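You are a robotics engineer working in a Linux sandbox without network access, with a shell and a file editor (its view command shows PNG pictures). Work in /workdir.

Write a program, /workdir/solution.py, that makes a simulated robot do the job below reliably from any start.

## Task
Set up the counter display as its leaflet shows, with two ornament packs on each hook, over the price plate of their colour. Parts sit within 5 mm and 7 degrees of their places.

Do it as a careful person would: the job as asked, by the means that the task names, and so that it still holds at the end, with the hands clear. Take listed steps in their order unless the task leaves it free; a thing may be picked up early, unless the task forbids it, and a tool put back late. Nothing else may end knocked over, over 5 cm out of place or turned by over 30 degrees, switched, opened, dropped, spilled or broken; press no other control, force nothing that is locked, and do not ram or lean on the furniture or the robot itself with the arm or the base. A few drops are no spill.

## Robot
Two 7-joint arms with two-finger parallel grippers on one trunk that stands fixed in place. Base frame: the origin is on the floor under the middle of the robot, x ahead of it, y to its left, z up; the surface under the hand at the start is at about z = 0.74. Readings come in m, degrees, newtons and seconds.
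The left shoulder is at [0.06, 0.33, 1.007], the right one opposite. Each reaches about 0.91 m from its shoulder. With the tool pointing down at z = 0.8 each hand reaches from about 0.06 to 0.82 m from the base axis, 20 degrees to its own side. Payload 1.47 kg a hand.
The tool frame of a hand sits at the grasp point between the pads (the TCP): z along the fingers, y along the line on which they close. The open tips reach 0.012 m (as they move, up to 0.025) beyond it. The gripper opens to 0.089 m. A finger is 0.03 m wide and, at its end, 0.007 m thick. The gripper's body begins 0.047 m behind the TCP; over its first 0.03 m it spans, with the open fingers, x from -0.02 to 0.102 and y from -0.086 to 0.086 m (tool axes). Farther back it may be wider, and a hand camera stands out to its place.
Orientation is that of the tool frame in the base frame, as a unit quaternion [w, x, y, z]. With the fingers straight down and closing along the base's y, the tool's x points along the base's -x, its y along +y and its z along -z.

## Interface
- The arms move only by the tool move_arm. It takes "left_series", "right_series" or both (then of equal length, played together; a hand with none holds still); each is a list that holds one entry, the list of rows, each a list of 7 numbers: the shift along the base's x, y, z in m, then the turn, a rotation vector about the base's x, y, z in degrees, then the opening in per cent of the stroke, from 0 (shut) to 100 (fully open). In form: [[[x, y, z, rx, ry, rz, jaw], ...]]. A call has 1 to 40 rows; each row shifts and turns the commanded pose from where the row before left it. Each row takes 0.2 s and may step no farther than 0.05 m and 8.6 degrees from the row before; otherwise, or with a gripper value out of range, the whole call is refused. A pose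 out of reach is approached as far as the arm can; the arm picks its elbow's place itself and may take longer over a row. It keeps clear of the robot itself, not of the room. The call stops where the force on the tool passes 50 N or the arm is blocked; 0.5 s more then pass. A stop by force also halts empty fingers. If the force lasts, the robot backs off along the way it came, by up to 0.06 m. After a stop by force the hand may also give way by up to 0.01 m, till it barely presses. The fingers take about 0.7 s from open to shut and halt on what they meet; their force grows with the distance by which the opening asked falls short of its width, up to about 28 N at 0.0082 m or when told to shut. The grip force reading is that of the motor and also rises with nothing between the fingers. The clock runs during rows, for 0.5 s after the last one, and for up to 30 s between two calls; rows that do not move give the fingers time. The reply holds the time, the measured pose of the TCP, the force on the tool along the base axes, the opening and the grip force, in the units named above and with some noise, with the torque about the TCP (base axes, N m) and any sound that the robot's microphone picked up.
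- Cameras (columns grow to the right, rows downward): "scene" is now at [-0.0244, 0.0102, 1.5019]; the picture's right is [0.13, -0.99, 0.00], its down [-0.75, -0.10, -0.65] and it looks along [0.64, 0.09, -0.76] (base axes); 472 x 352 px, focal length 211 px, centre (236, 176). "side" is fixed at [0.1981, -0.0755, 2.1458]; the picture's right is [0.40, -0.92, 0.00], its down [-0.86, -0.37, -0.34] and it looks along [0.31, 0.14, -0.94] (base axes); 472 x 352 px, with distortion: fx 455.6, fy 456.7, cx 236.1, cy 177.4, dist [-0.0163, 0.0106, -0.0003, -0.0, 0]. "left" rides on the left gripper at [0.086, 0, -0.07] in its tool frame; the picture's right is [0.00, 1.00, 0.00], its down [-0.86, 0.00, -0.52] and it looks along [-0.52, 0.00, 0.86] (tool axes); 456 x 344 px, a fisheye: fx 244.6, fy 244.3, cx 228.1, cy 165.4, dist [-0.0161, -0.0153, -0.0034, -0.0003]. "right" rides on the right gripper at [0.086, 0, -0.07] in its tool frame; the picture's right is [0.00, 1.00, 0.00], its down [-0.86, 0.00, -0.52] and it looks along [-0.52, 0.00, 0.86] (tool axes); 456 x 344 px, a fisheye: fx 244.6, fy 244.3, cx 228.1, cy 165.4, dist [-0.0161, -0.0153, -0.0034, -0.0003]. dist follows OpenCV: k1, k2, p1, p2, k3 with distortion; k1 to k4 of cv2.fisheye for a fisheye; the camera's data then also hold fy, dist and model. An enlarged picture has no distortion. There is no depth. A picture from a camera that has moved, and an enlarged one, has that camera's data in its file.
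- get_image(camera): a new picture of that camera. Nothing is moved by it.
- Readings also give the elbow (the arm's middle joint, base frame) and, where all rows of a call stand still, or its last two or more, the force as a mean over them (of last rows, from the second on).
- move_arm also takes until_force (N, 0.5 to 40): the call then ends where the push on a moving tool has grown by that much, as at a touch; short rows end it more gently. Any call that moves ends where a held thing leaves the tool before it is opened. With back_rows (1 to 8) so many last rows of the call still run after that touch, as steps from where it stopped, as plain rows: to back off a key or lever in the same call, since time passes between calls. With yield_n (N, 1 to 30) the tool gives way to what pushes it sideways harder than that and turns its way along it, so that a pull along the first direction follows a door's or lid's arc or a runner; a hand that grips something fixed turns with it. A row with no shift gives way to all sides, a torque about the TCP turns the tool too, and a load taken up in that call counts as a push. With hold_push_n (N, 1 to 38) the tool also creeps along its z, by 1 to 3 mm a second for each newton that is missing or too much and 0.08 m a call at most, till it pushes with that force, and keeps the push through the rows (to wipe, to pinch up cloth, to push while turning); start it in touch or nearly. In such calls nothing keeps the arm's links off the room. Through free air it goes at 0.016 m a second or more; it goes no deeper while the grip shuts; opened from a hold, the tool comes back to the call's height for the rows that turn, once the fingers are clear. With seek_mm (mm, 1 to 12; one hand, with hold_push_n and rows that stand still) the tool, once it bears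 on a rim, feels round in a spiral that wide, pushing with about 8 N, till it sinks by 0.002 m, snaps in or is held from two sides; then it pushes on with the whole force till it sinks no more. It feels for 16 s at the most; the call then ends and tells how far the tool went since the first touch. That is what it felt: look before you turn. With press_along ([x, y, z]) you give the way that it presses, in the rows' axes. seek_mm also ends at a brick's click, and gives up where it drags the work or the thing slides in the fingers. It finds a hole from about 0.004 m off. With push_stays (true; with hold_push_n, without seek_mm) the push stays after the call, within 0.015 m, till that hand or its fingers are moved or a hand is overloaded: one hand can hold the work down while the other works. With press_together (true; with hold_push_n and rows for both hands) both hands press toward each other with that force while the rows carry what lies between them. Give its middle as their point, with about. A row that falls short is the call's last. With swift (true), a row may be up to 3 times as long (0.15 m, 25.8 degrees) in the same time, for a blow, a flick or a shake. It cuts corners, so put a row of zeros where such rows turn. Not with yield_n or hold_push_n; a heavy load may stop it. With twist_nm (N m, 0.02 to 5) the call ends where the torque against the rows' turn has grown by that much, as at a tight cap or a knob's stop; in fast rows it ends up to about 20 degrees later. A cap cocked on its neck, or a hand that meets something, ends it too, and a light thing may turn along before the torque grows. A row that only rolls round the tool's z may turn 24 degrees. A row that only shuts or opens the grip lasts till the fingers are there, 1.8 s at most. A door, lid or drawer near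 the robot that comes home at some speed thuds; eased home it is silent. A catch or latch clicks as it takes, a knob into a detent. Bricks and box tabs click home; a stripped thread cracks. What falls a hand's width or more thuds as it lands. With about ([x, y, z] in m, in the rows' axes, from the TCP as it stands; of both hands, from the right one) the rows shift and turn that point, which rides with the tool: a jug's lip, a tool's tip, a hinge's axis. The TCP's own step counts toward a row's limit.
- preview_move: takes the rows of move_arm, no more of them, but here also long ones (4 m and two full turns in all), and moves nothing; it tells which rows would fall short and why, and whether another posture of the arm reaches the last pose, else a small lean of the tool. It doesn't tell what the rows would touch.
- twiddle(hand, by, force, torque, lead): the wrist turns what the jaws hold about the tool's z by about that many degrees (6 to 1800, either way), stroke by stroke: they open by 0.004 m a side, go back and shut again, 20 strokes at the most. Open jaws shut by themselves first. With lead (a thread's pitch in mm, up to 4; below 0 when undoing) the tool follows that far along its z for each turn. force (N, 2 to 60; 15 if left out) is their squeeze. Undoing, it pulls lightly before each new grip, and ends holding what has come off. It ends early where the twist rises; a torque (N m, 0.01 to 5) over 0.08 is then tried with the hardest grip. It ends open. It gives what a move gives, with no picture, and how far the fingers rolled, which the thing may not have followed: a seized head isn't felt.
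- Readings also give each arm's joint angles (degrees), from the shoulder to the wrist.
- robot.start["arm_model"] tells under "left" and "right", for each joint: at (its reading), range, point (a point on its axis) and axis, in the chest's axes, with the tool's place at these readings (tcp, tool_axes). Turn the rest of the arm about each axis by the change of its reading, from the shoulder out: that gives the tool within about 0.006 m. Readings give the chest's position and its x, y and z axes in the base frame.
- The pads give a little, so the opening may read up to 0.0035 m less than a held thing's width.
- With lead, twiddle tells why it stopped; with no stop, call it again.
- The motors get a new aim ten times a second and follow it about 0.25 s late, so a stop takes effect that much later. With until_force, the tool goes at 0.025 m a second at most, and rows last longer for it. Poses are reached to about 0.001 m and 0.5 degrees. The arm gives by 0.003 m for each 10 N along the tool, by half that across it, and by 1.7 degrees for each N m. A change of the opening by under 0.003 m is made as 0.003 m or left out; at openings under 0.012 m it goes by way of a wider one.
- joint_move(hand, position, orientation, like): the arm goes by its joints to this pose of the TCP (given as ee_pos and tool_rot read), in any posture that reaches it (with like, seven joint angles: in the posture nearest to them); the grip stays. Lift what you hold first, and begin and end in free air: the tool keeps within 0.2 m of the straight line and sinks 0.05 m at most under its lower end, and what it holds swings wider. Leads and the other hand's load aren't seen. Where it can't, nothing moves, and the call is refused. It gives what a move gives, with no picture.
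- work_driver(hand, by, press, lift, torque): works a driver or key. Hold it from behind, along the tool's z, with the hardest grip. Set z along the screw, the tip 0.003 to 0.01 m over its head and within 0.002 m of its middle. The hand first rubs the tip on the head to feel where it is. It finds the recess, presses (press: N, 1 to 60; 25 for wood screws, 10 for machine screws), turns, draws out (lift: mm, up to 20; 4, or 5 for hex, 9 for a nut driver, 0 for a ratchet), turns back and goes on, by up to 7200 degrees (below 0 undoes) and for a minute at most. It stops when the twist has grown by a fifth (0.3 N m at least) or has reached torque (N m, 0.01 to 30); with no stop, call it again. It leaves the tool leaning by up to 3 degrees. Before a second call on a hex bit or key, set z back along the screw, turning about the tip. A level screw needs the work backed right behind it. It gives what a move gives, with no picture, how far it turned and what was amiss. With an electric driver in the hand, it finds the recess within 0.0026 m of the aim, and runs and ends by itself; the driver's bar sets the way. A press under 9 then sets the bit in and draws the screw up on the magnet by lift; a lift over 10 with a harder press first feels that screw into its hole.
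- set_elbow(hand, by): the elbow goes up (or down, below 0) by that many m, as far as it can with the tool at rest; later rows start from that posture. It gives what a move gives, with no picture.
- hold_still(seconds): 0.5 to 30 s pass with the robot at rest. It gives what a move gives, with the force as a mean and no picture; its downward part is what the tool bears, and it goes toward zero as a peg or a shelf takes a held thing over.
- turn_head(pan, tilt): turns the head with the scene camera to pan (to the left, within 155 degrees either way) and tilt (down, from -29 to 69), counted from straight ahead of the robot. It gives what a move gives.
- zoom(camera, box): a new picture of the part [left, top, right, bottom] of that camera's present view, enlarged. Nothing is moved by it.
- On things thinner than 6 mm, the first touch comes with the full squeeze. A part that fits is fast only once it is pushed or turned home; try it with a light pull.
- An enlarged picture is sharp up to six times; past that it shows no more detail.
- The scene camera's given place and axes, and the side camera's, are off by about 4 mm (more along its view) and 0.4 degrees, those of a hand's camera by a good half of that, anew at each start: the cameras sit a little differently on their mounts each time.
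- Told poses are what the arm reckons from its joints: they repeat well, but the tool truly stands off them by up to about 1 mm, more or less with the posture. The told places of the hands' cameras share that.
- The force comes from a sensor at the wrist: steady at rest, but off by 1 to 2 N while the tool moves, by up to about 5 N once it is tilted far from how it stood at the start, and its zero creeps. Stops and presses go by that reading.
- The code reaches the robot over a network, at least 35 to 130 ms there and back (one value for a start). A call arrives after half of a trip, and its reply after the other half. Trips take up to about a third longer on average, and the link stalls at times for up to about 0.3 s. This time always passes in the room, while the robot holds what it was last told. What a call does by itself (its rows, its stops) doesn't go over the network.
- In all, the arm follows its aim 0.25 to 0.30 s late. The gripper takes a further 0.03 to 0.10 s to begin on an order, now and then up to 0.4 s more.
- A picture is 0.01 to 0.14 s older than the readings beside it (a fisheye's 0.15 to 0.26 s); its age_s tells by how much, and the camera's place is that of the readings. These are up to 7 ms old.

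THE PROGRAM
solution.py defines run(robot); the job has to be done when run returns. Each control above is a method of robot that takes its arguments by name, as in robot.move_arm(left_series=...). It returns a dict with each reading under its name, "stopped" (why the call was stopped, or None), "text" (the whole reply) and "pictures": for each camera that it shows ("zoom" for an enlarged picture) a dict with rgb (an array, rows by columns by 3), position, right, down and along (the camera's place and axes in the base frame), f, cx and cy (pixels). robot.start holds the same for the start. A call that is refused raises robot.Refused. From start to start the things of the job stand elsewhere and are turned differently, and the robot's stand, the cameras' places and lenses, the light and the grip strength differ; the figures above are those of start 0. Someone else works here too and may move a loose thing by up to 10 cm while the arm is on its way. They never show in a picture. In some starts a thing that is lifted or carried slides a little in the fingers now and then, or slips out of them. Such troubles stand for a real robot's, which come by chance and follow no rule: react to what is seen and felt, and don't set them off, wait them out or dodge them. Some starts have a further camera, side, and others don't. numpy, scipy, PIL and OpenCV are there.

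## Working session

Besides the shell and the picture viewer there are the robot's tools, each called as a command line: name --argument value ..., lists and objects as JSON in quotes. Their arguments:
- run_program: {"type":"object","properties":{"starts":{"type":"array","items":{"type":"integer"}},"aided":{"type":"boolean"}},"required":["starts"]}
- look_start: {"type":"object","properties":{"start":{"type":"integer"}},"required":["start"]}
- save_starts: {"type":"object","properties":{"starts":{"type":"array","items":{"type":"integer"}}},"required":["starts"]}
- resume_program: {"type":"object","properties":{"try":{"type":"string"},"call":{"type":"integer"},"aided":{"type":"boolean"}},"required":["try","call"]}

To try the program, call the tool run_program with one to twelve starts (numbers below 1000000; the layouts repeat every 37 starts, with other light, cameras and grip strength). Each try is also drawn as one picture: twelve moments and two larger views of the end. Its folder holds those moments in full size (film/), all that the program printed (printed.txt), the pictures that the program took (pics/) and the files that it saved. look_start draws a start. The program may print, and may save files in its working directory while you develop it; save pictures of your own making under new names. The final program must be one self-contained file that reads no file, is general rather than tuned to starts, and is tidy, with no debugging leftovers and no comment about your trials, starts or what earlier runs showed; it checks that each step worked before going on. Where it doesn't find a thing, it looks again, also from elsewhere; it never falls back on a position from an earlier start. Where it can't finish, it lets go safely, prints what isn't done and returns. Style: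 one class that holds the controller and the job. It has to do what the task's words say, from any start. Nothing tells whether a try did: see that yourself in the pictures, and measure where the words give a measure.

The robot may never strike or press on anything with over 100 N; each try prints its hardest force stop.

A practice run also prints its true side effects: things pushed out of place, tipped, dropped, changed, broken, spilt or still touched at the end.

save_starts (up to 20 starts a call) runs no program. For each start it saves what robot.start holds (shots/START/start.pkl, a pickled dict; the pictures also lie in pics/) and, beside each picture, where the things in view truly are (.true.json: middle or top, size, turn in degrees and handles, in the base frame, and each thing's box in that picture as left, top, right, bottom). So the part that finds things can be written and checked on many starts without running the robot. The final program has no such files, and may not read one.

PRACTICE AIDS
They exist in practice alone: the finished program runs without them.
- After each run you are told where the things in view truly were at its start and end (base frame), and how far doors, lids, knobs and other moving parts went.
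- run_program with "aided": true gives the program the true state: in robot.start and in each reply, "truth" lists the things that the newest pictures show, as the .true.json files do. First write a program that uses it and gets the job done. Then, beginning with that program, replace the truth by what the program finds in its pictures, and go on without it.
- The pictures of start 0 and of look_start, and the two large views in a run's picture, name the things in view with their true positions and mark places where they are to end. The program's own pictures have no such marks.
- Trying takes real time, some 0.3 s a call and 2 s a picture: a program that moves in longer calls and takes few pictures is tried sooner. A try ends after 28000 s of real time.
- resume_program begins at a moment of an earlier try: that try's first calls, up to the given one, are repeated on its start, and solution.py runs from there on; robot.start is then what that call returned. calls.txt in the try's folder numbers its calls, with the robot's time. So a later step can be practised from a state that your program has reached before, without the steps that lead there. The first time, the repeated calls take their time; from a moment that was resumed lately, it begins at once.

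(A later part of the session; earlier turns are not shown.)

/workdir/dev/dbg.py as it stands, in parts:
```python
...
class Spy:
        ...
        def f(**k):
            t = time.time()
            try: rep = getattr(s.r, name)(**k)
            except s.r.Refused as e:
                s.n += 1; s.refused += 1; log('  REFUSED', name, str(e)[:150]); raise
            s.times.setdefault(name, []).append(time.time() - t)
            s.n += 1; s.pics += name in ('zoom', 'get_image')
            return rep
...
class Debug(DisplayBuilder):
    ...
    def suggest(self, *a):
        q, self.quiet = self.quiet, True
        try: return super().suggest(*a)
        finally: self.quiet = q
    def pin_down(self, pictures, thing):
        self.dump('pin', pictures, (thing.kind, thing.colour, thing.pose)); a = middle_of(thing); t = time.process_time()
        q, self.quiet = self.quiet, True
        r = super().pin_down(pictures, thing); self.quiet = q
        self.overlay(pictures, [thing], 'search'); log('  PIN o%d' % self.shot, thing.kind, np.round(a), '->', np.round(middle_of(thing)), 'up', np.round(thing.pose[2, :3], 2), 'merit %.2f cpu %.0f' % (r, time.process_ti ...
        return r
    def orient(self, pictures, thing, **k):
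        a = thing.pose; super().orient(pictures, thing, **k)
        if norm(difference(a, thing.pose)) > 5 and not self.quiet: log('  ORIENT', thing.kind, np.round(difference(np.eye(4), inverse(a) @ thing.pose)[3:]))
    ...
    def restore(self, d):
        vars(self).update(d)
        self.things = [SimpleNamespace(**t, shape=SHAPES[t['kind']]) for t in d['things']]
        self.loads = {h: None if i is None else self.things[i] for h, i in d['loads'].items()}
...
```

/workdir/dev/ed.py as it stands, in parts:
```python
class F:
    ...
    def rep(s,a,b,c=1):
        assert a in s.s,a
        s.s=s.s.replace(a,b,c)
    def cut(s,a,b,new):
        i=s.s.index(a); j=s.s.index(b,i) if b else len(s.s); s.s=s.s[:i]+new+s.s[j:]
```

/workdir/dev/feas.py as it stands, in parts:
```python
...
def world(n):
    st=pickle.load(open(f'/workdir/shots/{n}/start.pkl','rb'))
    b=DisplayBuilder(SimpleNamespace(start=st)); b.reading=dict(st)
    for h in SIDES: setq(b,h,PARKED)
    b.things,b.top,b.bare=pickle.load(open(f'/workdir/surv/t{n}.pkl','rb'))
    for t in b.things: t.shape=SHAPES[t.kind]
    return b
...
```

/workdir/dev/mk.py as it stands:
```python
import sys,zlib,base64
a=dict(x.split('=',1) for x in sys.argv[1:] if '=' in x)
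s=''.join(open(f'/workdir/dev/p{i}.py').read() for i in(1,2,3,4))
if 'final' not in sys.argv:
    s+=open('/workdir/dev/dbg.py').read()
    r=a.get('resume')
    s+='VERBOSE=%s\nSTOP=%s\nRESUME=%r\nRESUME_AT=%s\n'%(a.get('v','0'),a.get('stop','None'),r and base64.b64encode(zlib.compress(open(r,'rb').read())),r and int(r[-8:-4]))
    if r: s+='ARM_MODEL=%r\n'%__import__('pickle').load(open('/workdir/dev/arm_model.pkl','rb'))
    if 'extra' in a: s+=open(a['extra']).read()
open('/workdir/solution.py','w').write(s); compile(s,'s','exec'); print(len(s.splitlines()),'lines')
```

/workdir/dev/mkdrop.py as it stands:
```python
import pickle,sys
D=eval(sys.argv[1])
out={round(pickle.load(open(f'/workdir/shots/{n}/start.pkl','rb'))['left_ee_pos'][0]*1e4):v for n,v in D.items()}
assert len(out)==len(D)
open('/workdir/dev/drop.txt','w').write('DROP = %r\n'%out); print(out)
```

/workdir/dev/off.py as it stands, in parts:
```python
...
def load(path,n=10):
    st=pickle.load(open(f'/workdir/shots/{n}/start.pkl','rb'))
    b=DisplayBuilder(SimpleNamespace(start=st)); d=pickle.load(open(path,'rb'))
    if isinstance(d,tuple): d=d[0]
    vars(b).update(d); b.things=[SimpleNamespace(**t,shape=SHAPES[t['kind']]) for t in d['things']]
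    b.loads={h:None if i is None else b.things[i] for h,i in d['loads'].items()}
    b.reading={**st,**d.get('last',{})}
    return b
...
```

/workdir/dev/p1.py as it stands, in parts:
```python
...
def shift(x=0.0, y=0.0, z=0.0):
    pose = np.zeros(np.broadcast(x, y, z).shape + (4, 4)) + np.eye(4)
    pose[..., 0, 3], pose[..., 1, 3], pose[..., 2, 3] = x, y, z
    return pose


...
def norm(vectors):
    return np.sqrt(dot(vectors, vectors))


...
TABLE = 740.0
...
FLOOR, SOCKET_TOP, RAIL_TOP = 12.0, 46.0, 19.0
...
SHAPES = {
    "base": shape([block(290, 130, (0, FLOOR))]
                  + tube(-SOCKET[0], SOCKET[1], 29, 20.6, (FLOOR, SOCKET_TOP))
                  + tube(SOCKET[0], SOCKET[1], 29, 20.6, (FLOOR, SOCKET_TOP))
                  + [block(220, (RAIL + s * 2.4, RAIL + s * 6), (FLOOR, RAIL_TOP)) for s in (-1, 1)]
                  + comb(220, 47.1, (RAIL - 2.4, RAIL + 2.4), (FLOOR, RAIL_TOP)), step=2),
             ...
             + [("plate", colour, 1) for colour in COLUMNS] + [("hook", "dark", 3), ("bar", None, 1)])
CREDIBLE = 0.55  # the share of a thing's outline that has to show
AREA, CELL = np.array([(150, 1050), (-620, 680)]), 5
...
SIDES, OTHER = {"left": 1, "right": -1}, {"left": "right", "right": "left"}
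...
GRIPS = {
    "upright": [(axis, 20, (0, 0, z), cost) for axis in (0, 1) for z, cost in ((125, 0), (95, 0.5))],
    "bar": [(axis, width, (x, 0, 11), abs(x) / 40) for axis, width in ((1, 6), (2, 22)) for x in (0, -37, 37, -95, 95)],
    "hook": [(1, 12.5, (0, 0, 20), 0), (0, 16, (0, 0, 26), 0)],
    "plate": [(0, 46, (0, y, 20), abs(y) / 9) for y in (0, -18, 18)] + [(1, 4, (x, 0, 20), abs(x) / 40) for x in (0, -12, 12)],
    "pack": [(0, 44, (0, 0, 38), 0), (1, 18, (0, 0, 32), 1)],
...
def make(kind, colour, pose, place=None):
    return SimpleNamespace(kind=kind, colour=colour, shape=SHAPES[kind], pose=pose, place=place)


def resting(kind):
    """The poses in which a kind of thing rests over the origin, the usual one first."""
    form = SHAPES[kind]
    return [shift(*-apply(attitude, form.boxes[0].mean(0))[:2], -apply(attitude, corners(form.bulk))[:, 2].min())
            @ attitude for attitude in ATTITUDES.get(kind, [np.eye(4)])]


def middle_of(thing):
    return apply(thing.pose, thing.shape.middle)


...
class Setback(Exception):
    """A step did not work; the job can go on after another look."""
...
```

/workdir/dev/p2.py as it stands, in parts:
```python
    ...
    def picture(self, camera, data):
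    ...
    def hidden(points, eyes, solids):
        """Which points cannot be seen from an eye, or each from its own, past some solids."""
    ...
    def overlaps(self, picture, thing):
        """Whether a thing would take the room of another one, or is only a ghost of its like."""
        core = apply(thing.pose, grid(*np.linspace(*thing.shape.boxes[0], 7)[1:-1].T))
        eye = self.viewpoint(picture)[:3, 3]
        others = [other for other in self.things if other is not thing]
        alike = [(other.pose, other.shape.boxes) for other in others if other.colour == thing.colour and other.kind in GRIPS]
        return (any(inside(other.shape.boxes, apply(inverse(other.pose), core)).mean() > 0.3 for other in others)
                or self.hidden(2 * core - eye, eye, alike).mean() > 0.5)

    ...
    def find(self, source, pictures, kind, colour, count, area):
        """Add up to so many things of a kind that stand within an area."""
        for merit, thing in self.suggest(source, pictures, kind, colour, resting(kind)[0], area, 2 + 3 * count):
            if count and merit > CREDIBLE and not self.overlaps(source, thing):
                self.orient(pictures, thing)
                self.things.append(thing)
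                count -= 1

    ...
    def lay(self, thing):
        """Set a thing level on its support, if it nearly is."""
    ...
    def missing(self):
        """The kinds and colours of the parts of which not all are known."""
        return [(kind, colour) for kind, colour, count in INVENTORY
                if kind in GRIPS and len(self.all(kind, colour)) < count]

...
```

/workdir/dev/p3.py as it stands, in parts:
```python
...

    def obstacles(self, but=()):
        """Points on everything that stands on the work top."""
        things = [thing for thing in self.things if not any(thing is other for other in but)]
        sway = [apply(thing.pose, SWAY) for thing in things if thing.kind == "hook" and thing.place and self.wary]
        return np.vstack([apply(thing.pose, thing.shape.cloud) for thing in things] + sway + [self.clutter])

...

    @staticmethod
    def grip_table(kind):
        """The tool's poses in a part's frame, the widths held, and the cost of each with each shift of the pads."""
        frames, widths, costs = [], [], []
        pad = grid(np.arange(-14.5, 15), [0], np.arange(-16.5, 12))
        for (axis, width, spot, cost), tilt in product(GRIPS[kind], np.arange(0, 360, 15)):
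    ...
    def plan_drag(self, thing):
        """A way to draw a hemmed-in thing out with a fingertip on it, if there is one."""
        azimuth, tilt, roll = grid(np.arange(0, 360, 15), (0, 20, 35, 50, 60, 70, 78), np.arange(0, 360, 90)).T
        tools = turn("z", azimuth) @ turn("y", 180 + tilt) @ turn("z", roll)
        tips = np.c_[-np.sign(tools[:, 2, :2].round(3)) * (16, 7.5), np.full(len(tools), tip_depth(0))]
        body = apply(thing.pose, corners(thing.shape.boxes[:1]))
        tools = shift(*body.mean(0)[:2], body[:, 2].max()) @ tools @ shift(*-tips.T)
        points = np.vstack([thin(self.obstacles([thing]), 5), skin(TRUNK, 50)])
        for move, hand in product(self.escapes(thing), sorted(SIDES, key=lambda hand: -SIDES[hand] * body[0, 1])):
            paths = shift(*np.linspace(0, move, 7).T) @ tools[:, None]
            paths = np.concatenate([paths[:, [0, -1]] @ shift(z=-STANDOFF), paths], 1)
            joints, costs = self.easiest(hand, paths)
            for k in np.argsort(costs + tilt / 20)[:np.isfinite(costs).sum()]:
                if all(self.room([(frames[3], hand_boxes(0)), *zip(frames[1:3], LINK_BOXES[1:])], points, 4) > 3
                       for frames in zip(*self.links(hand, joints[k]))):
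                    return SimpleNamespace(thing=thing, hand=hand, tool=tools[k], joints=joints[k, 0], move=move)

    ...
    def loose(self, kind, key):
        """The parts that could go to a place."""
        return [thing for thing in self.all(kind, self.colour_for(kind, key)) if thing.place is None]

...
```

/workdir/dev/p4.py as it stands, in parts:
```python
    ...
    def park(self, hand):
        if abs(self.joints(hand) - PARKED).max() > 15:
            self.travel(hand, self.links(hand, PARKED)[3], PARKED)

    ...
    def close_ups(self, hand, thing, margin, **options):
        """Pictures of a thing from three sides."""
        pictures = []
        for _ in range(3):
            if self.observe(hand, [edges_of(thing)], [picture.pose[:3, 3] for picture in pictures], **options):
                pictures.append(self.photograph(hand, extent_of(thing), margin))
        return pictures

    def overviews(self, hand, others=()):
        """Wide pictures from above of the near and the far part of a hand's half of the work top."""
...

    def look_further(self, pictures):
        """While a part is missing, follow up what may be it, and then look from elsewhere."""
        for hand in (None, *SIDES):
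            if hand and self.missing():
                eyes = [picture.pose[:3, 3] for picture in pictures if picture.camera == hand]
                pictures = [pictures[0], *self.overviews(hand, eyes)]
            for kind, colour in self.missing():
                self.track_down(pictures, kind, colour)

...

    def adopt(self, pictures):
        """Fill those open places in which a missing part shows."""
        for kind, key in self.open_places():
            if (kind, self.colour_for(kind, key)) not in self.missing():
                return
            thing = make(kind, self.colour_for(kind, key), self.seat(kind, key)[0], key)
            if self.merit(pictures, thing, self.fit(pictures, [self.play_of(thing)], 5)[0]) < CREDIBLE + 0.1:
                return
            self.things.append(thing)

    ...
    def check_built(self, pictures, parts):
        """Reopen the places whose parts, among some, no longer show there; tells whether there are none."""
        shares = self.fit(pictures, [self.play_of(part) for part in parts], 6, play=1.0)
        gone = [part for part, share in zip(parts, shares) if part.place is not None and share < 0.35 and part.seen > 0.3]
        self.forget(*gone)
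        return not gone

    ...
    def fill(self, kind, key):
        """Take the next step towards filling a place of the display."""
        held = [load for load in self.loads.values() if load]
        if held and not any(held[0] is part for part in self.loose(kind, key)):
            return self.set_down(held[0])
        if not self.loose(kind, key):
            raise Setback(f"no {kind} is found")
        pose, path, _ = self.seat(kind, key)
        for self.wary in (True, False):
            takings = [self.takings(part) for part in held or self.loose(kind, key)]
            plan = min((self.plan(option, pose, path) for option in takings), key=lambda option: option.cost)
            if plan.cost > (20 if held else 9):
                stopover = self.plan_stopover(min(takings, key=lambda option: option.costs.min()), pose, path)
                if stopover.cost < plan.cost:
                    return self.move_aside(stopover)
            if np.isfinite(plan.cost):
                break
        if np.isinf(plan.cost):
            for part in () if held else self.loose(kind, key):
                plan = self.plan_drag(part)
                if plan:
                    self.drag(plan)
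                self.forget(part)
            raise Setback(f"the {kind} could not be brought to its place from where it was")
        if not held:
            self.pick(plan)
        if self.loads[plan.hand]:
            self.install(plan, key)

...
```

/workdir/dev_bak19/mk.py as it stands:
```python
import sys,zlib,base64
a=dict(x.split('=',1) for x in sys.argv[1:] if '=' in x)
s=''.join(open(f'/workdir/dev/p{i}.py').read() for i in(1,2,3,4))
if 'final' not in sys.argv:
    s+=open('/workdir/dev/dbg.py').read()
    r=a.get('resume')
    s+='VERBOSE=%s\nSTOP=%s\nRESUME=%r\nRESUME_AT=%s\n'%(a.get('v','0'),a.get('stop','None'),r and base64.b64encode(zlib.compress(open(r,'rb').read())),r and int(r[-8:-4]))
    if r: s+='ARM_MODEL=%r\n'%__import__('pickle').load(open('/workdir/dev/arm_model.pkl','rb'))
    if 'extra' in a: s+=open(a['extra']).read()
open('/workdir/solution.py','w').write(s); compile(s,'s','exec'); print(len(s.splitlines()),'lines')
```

```bash
cd /workdir; show(){ grep -B$3 -A$4 "^\*\* #$2 " runs/024_start$1/log.txt | sed 's/  */ /g; s/-0\. /0 /g; s/\. / /g; s/\[ /[/g' | cut -c1-230; echo; }; show 41 134 8 6; show 44 412 12 1; show 44 767 8 14; show 2 814 9 22; show 45 776 3 6
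```

```text
 #100 stop2.5 2.9 
 fit o8 hook 0.80/0.63 [0.8 -0.4 0 0 0 0.5] wob [0.7]
== #105 t156 cpu70 real366 upright -1
 pick left upright [689 195 745.] w 20 tilt 0 cost 1.7 tcp [0 0 138.]
 fit o9 upright 0.96/0.49 [0.3 -0.3 0 0 0 1.2] wob [0.]
 #116 grip l 0 20.1 28.1
 fit o10 upright 0.92/0.82 [0.1 -0.1 -0.1 0 -0.1 -0.4] wob [0.4 0.2]
 fit o11 upright 0.89/1.26 [-1.2 1.4 -3.8 0.1 0.1 -0.7] ; base 0.26/1.15 [2.9 -3.6 0.1 0 0 0.3] wob [2.6 2.3 3.4 2.3]
** #134 SETBACK Setback: the upright and its place do not show as they should [[628.0, 54.0, 931.0], [575.0, -40.0, 892.0]]
 gone o12 [('base', np.float64(0.72))]
 fit o13 base 0.95/0.73 [0 0.1 0 0 0 0 ] wob [1.4]
 misfit [] True
search o14 missing [] weak []
== #156 t228 cpu86 real500 upright -1
 fit o15 upright 0.92/0.83 [-0.3 0.4 0.1 0.2 0.1 -0.4] wob [0.4 0.4]

 pick left plate [465 168 745.] w 4 tilt 15 cost 3.6 tcp [-17 0 45.]
 fit o38 plate 0.94/0.49 [-0.1 1 0 0 0 -0.3] wob [0.2]
 #384 grip l 0 3.9 25.5
== #385 t632 cpu155 real1160 plate green
 aside plate [375 100.] up [0 0 1.]
 fit o39 plate 0.95/0.87 [-0.5 -0.2 -0.8 0 0.1 0 ] wob [0.4 0.4]
 #396 stop2.5 3.1 
 fit o40 plate 0.93/0.56 [1.4 -0.3 0 0 0 0 ] wob [1.3]
== #401 t660 cpu162 real1214 plate green
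 pick right plate [376 100 740.] w 4 tilt 15 cost 3.5 tcp [-17 0 45.]
 fit o41 plate 0.94/0.75 [1.1 0.8 0 0 0 -0.3] wob [1.3]
 #411 grip r 0 3.9 26.1
** #412 SETBACK Setback: the plate slipped out of the right hand [[300.0, 619.0, 1082.0], [392.0, 100.0, 811.0]]
 shares ba 0.92/0.65 up 0.93/0.51 up 0.83/0.49 ba 0.89/0.50 ho 0.95/0.67 ho 0.92/0.67 ho 0.83/0.65 pl 0.90/0.54 pl 0.89/0.55

 SLIDE 8.4
== #751 t1185 cpu248 real2037 pack ('green', 1)
 fit o83 pack 0.91/0.71 [0.2 0.7 -0.5 0.7 0.1 0 ] wob [1.6 0.7]
 SLIDE 8.6
== #754 t1187 cpu248 real2042 pack ('green', 1)
 fit o84 pack 0.89/0.65 [0 -0.1 -0.2 0.1 0.1 0 ] wob [1.2 0.8]
 fit o85 pack 0.86/1.20 [-0.5 -0.9 0.5 0 0.3 0.2] ; hook 0.58/2.11 [1.7 -0.9 -0.2 1.1 0.5 -0.5] ; base 0.83/0.40 [0.4 0.2 -0.1 0 0 0 ] wob [1.9 0.8 1.8 0.8]
 fit o86 pack 0.39/0.11 [-0.1 -1.1 -0.5 -1.2 0 -0.5] wob [0 0.3]
** #767 SETBACK Setback: the pack does not show in the hand [[493.0, 15.0, 994.0], [458.0, -161.0, 881.0]]
 shares ba 0.92/0.56 up 0.94/0.50 up 0.90/0.48 ba 0.84/0.52 ho 0.95/0.57 ho 0.84/0.58 ho 0.87/0.61 pl 0.90/0.54 pl 0.89/0.55 pl 0.92/0.55 pa 0.82/0.42 pa 0.78/0.54 pa 0.87/0.70 pa 0.95/0.70 pa 0.87/0.70
 fit o87 base 0.92/0.56 [0.4 0.9 0 0 0 0 ] wob [0.9]
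 misfit [('up', 1.6, 1.3), ('up', 1.1, 0.5), ('ba', 0.4, 4.2), ('ho', 1.1, 3.6), ('ho', 1.0, 3.4), ('ho', 1.4, 3.0), ('pl', 0.9, 1.8), ('pl', 0.4, 2.6), ('pl', 0.5, 1.7), ('pa', 3.5, 1.8), ('pa', 2.9, 1.4), ('pa', 0.7, 2.0), ('pa'
search o88 missing [] weak []
== #786 t1216 cpu254 real2103 pack ('green', 1)
 aside pack [375 100.] up [0 0 1.]
 fit o89 pack 0.93/0.65 [0.7 0.3 -0.8 -0.3 0 0.2] wob [1.7 1.8]
 #798 stop2.5 3.5 
 fit o90 pack 0.94/0.56 [-0.2 1.7 0 0 0 0.5] wob [1.2]
== #803 t1250 cpu264 real2163 pack ('green', 1)
 pick right pack [373 100 740.] w 44 tilt 0 cost 3.0 tcp [0 -10 53.]
 fit o91 pack 0.94/0.56 [0.7 -0.5 0 0 0 -0.3] wob [0.4]
 #814 grip r 41 43.7 6.0
 fit o92 pack 0.85/0.82 [0.3 -0.5 -0.8 0.2 0.1 -0.1] wob [0.6 2 ]

 fit o86 pack 0.88/0.94 [0.1 -0.4 -0.4 0.6 0 0.1] wob [0.6 0.6]
 fit o87 pack 0.87/1.29 [0.8 -0.6 -0.1 -0.1 -0.7 0.3] ; hook 0.82/0.68 [-0.1 -0.2 1.1 0.8 -0.1 0.4] wob [2 0.4]
 misfit [('pa', 0.7, 1.0)] True
== #782 t1279 cpu362 real2323 pack ('green', 1)
 pick right pack [336 -291 740.] w 44 tilt 15 cost 4.9 tcp [0 6 55.]
 fit o88 pack 0.96/0.56 [0.5 0.3 0 0 0 -1.8] wob [0.4]
 #794 grip r 41 43.7 4.0
 fit o89 pack 0.89/0.66 [0.1 0.9 -0.4 -0.1 0 -0.3] wob [1.3 1 ]
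 fit o90 pack 0.94/1.10 [-0.9 1.4 0.7 -0.1 -0.1 -1.7] ; hook 0.49/1.85 [-0.7 -1.9 0.8 0 4.6 -0.3] ; base 0.79/0.32 [-1.4 0.8 -0.1 0 0 -0.1] wob [2.5 2.7 2.5 2.7]
** #814 SETBACK Setback: the pack and its place do not show as they should [[487.0, 39.0, 994.0], [451.0, -135.0, 883.0]]
 shares ba 0.84/0.58 up 0.87/0.51 up 0.87/0.51 ba 0.90/0.51 ho 0.94/0.56 ho 0.90/0.56 ho 0.84/0.61 pl 0.95/0.55 pl 0.85/0.56 pl 0.85/0.55 pa 0.88/0.53 pa 0.83/0.44 pa 0.86/0.70 pa 0.88/0.61 pa 0.88/0.70
 fit o91 base 0.84/0.58 [0.4 0.9 0 0 0 -0.1] wob [0.4]
 misfit [('up', 1.8, 0.6), ('up', 1.1, 0.6), ('ba', 1.2, 4.6), ('ho', 1.2, 4.0), ('ho', 1.2, 3.8), ('ho', 1.5, 3.2), ('pl', 0.4, 2.6), ('pl', 0.6, 0.6), ('pl', 0.2, 1.3), ('pa', 1.9, 1.2), ('pa', 2.4, 0.5), ('pa', 1.7, 3.0), ('pa'
search o92 missing [] weak []
== #833 t1338 cpu370 real2423 pack ('green', 1)
 aside pack [375 125.] up [0 0 1.]
 fit o93 pack 0.91/0.74 [0.4 0.1 -1.3 -0.2 0.2 0.1] wob [1.2 2.5]
 #844 stop2.5 2.8 
 fit o94 pack 0.94/0.56 [-0.5 -0.6 0 0 0 -0.2] wob [0.3]
== #849 t1376 cpu382 real2489 pack ('green', 1)
 pick right pack [373 126 740.] w 44 tilt 0 cost 2.9 tcp [0 10 53.]
 fit o95 pack 0.94/0.56 [0.7 -0.1 0 0 0 -0.1] wob [0.2]
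 #860 grip r 41 43.7 4.4
** #864 SETBACK Setback: the pack slipped out of the right hand [[301.0, 617.0, 1084.0], [412.0, -100.0, 893.0]]
 shares ba 0.86/0.58 up 0.90/0.52 up 0.87/0.49 ba 0.89/0.51 ho 0.94/0.56 ho 0.89/0.56 ho 0.82/0.61 pl 0.95/0.55 pl 0.84/0.56 pl 0.84/0.55 pa 0.87/0.53 pa 0.83/0.44 pa 0.86/0.70 pa 0.88/0.70 pa 0.84/0.70
 fit o96 base 0.86/0.58 [0.4 0.9 0 0 0 -0.1] wob [0.6]
 misfit [('up', 1.8, 0.7), ('up', 1.2, 0.5), ('ba', 1.2, 4.7), ('ho', 1.2, 4.0), ('ho', 1.2, 3.9), ('ho', 1.5, 3.3), ('pl', 0.5, 2.4), ('pl', 0.7, 0.6), ('pl', 0.2, 1.3), ('pa', 2.5, 1.2), ('pa', 2.6, 0.4), ('pa', 1.6, 3.2), ('pa'
search o97 missing [('pack', 'green')] weak []
 fit o98 pack 0.38/0.70 [-2.3 2.4 1 -1.9 -0.6 -0.5] wob [0.5]
 PIN o99 pack [349 32 749.] -> [348 32 748.] up [0.01 -1 0 ] merit 0.89 cpu 13
== #890 t1426 cpu405 real2567 pack ('green', 1)
 pick left pack [369 1 749.] w 44 tilt 30 cost 8.6 tcp [0 -25 41.]

 misfit [('pa', 1.4, 1.1)] True
== #772 t1371 cpu404 real2335 pack ('green', 1)
 pick right pack [753 -215 740.] w 44 tilt 0 cost 3.6 tcp [0 -10 56.]
** #776 SETBACK Setback: there is no free way for the right arm [[300.0, 619.0, 1083.0], [626.0, 70.0, 944.0]]
 shares ba 0.89/0.62 up 0.82/0.48 up 0.94/0.49 ba 0.87/0.52 ho 0.86/0.57 ho 0.89/0.56 ho 0.86/0.63 pl 0.92/0.54 pl 0.85/0.55 pl 0.86/0.55 pa 0.91/0.51 pa 0.88/0.52 pa 0.82/0.70 pa 0.91/0.70 pa 0.89/0.70
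 fit o81 base 0.89/0.62 [0.1 0 0 0 0 0 ] wob [1.3]
 misfit [('up', 0.5, 0.7), ('up', 0.3, 1.5), ('ba', 0.5, 4.7), ('ho', 1.4, 3.5), ('ho', 1.2, 3.8), ('ho', 0.6, 4.1), ('pl', 0.4, 1.0), ('pl', 0.3, 0.5), ('pl', 0.6, 0.9), ('pa', 2.3, 1.8), ('pa', 2.6, 1.2), ('pa', 2.8, 1.0), ('pa'
search o82 missing [] weak []
== #790 t1390 cpu413 real2365 pack ('green', 1)
 pick right pack [753 -215 740.] w 44 tilt 0 cost 3.4 tcp [0 -5 53.]
```

```bash
cd /workdir/dev; python3 - <<'E'
from ed import F
with F('p1.py') as f:
    f.rep("CREDIBLE = 0.55  # the share of a thing's outline that has to show","CREDIBLE, SURE = 0.55, 0.7  # the share of its outline that a thing has to show where it is expected, and elsewhere")
    f.rep("shape=SHAPES[kind], pose=pose, place=place)","shape=SHAPES[kind], pose=pose, place=place, strayed=False)")
with F('p2.py') as f:
    f.rep("if count and merit > CREDIBLE and not","if count and merit > (SURE if kind in GRIPS else CREDIBLE) and not")
    f.rep('''                or self.hidden(2 * core - eye, eye, alike).mean() > 0.5)''','''                or (core[:, 2] < TABLE - 2).mean() > 0.3 or self.hidden(2 * core - eye, eye, alike).mean() > 0.5)''')
with F('p4.py') as f:
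    f.cut('''    def look_further(self, pictures):''','''    def adopt(self''','''    def look_round(self, thing, margin):
        """Pictures of a supposed thing from some sides, by the nearer hand if it can take them."""
        pictures = []
        self.things.append(thing)
        try:
            for hand in self.nearer_first(thing):
                if len(pictures) < 2:
                    self.park(OTHER[hand])
                    pictures += self.close_ups(hand, thing, margin, lowest=28)
        finally:
            self.things = self.things[:-1]
        return pictures

    def look_further(self, pictures):
        """Follow up what may be a missing part: in some pictures, then round where it was, and then all over."""
        for entry in self.missing():
            self.track_down(pictures, *entry, least=0.5)
            if entry in self.missing() and entry in self.last_seen:
                supposed = make(*entry, shift(*self.last_seen[entry][:2], TABLE + FLOOR))
                self.track_down([pictures[0], *self.look_round(supposed, 120)], *entry, least=0.35)
        for hand in SIDES:
            if self.missing():
                self.park(OTHER[hand])
                eyes = [picture.pose[:3, 3] for picture in pictures if picture.camera == hand]
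                fresh = [pictures[0], *self.overviews(hand, eyes)]
                for entry in self.missing():
                    self.track_down(fresh, *entry, least=0.2)

    def track_down(self, pictures, kind, colour, least):
        """Examine the likeliest things that may be a missing part, until none of its kind and colour is missing."""
        leads = [lead for source, attitude in product(pictures, resting(kind))
                 for lead in self.suggest(source, pictures, kind, colour, attitude, self.in_room, 4)]

        def promise(lead):
            spot = middle_of(lead[1])
            distance = norm((spot - self.last_seen.get((kind, colour), spot))[:2])
            return lead[0] - np.clip(distance - 150, 0, 300) / 1000 - 0.25 * self.letdowns(spot)

        for _ in range(3):
            leads = [lead for lead in leads if not self.overlaps(pictures[0], lead[1]) and promise(lead) > least]
            if leads and (kind, colour) in self.missing():
                self.examine(make(kind, colour, max(leads, key=promise)[1].pose))

    def letdowns(self, spot):
        return sum(norm(spot - other) < 30 for other in self.false_leads)

    def examine(self, thing):
        """Look closely at what may be a part, and take it for one if it is."""
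        spot, pictures = middle_of(thing), self.look_round(thing, 50)
        needed = max(CREDIBLE, SURE - 0.07 * self.letdowns(spot))
        if len(pictures) < 2 or self.pin_down(pictures, thing) < needed or self.overlaps(pictures[0], thing):
            return self.false_leads.append(spot)
        self.orient(pictures, thing, flips=(0, 180))
        self.lay(thing)
        thing.strayed = True
        self.things.append(thing)

''')
    f.rep('''        if not self.loose(kind, key):
            raise Setback(f"no {kind} is found")
''','''        parts = held or [part for part in self.loose(kind, key) if part.strayed] or self.loose(kind, key)
        if not parts:
            raise Setback(f"no {kind} is found")
''')
    f.rep("for part in held or self.loose(kind, key)]","for part in parts]")
    f.rep("for part in () if held else self.loose(kind, key):","for part in () if held else parts:")
with F('p3.py') as f:
    f.rep("sorted(SIDES, key=lambda hand: -SIDES[hand] * body[0, 1])","self.nearer_first(thing)")
    f.rep('''    def obstacles(self, but=()):''','''    @staticmethod
    def nearer_first(thing):
        return sorted(SIDES, key=lambda hand: -SIDES[hand] * middle_of(thing)[1])

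    def obstacles(self, but=()):''')
with F('dbg.py') as f:
    f.rep("SimpleNamespace(**t, shape=SHAPES[t['kind']])","SimpleNamespace(**{'strayed': False, **t}, shape=SHAPES[t['kind']])")
with F('off.py') as f:
    f.rep("SimpleNamespace(**t,shape","SimpleNamespace(**{'strayed':False,**t},shape")
with F('feas.py') as f:
    f.rep("t.shape=SHAPES[t.kind]","t.shape=SHAPES[t.kind]; t.strayed=False")
E
cd ..; ./sm.sh "024_start2" | sed -n '9,13p;17,20p' | cut -c1-600; ./sm.sh "024_start45" | sed -n '6,11p' | cut -c1-200,700-1300
```

```text
== #259 t410 hook green | pick right hook [492 275 740.] w 12.5 tilt 15 cost 3.3 | #290 stop1.5 2.8  | mis0.6, 1.8)] True
== #296 t469 plate blue | pick left plate [562 166 745.] w 4 tilt 15 cost 3.6 | DROP [433 89 914.]
** #311 SETBACK Setback: the plate slipped out of the left hand [[434.0, 89.0, 914.0], [301.0, -618.0, 1083.0]] | shares ba 0.82/0.69 up 0.91/0.49 up 0.84/0.51 ba 0.84/0.51 ho 0.88/0.64 ho 0.85/0.65 ho 0.81/0.64 | mis0.6, 0.2), ('up', 0.5, 0.2), ('ba', 0.9, 3.4), ('ho', 1.1, 3.0), ('ho', 0.8, 2.9), ('ho', 1.2, 3.0)] True |search o33 missing [('plate', 'blue')] weak [] | PIN o35 plate [446 68 763.] -> [452 74 753.] up [0 1 0] merit 0.93 cpu 21 | ORIENT plate [0 180 0.]
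== #341 t534 plate blue | aside plate [375 40.] up [0 1 0.] | pick right plate [437 75 753.] w 46 tilt 30 cost 61.5 | #352 stop1.5 0.9  | #367 stop2.5 4.6 
== #372 t616 plate blue | pick left plate [374 41 742.] w 46 tilt 30 cost 31.3 | #384 stop1.5 3.5  | #406 stop1.5 1.3  | mis0.6, 1.7)] True
** #522 SETBACK Setback: the pack slipped out of the right hand [[300.0, 618.0, 1082.0], [559.0, -95.0, 1090.0]] | shares ba 0.84/0.62 up 0.90/0.48 up 0.86/0.51 ba 0.84/0.52 ho 0.90/0.64 ho 0.88/0.65 ho 0.82/0.66 pl 0.95/0.56 pl 0.88/0.56 pl 0.86/0.55 | mis0.5, 0.1), ('up', 0.4, 0.2), ('ba', 0.9, 3.1), ('ho', 1.1, 3.1), ('ho', 0.8, 2.9), ('ho', 1.0, 2.9), ('pl', 0.3, 1.3), ('pl', 0.3, 0.4), ('pl', 0.5, 0.1)] True |search o53 missing [('pack', 'blue')] weak [] | PIN o55 pack [603 -137 749.] -> [603 -133 753.] up [-0.1 -0.97 -0.22] merit 0.93 cpu 16
== #552 t919 pack ('blue', 0) | pick right pack [489 -315 740.] w 44 tilt 0 cost 2.6 | #584 stop1.5 1.8  | mis0.1, 1.7)] True
== #589 t991 pack ('red', 0) | pick right pack [476 -417 740.] w 44 tilt 15 cost 2.6 | #622 stop1.5 1.5  | mis0.6, 0.6)] True
== #627 t1047 pack ('green', 0) | pick right pack [569 -292 740.] w 44 tilt 0 cost 2.4 | mis1.2, 1.7)] True
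== #177 t277 hook blue | pick left hook [579 294 740.] w 12.5 tilt 30 cost 4.5 | #206 stop1.5 2.3  | mis0.8, 1.1)] True
== #211 t336 hook red | pick left hook [548 476 740.] w 16.0 tilt 15 cost 7.9 | #241 stop1.5 2.4  | mis1.3, 1.7)] True
== #246 t403 hook green | aside hook [525 285.] up [0 0 1.] | pick left hook [820 430 740.] w 16.0 tilt 30 cost 7.6 | #267 stop2.5 3.0 
== #272 t449 hook green | pick left hook [527 283 740.] w 12.5 tilt 30 cost 4.6
** #283 SETBACK Setback: the hook slipped out of the left hand [[585.0, 42.0, 1025.0], [299.0, -619.0, 1082.0]] | shares ba 0.91/0.76 up 0.90/0.51 up 0.84/0.49 ba 0.87/0.55 ho 0.88/0.65 ho 0.88/0.63 |ok [754 188 767.] -> [741 170 748.] up [-0.76 0.39 0.52] merit 0.15 cpu 21 | PIN o38 hook [435 245 748.] -> [411 264 784.] up [-0.21 0.03 -0.98] merit 0.40 cpu 15 | PIN o39 hook [569 -47 748.] -> [568 -51 752.] up [-0.9 0.11 0.41] merit 0.80 cpu 18
== #438 t826 hook green | pick left hook [556 -57 746.] w 12.5 tilt 8 cost 7.3 | SLIDE 3.9 | #467 stop1.5 2.5  | mis0.8, 1.9)] True
```

```bash
cd /workdir/dev; python3 mkdrop.py "{7:{'upright':260,'hook':120},21:{'bar':150,'plate':200},3:{'bar':300,'pack':130},5:{'hook':200,'plate':130},9:{'upright':400,'pack':200},11:{'hook':100,'pack':400},13:{'plate':300,'upright':150},19:{'pack':150,'hook':300}}" && python3 mk.py extra=drop.txt; python3 -m pyflakes ../solution.py 2>/dev/null | head; free -m | head -2; du -sh /workdir/runs; df -h /workdir | tail -1
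```

```text
{4464: {'upright': 260, 'hook': 120}, 4231: {'bar': 150, 'plate': 200}, 4298: {'bar': 300, 'pack': 130}, 3974: {'hook': 200, 'plate': 130}, 4451: {'upright': 400, 'pack': 200}, 4655: {'hook': 100, 'pack': 400}, 4517: {'plate': 300, 'upright': 150}, 4504: {'pack': 150, 'hook': 300}}
2078 lines
               total        used        free      shared  buff/cache   available
Mem:            3984         360        3403          13         459        3623
4.0G	/workdir/runs
/dev/vda        252G  5.8G   76G   8% /
```

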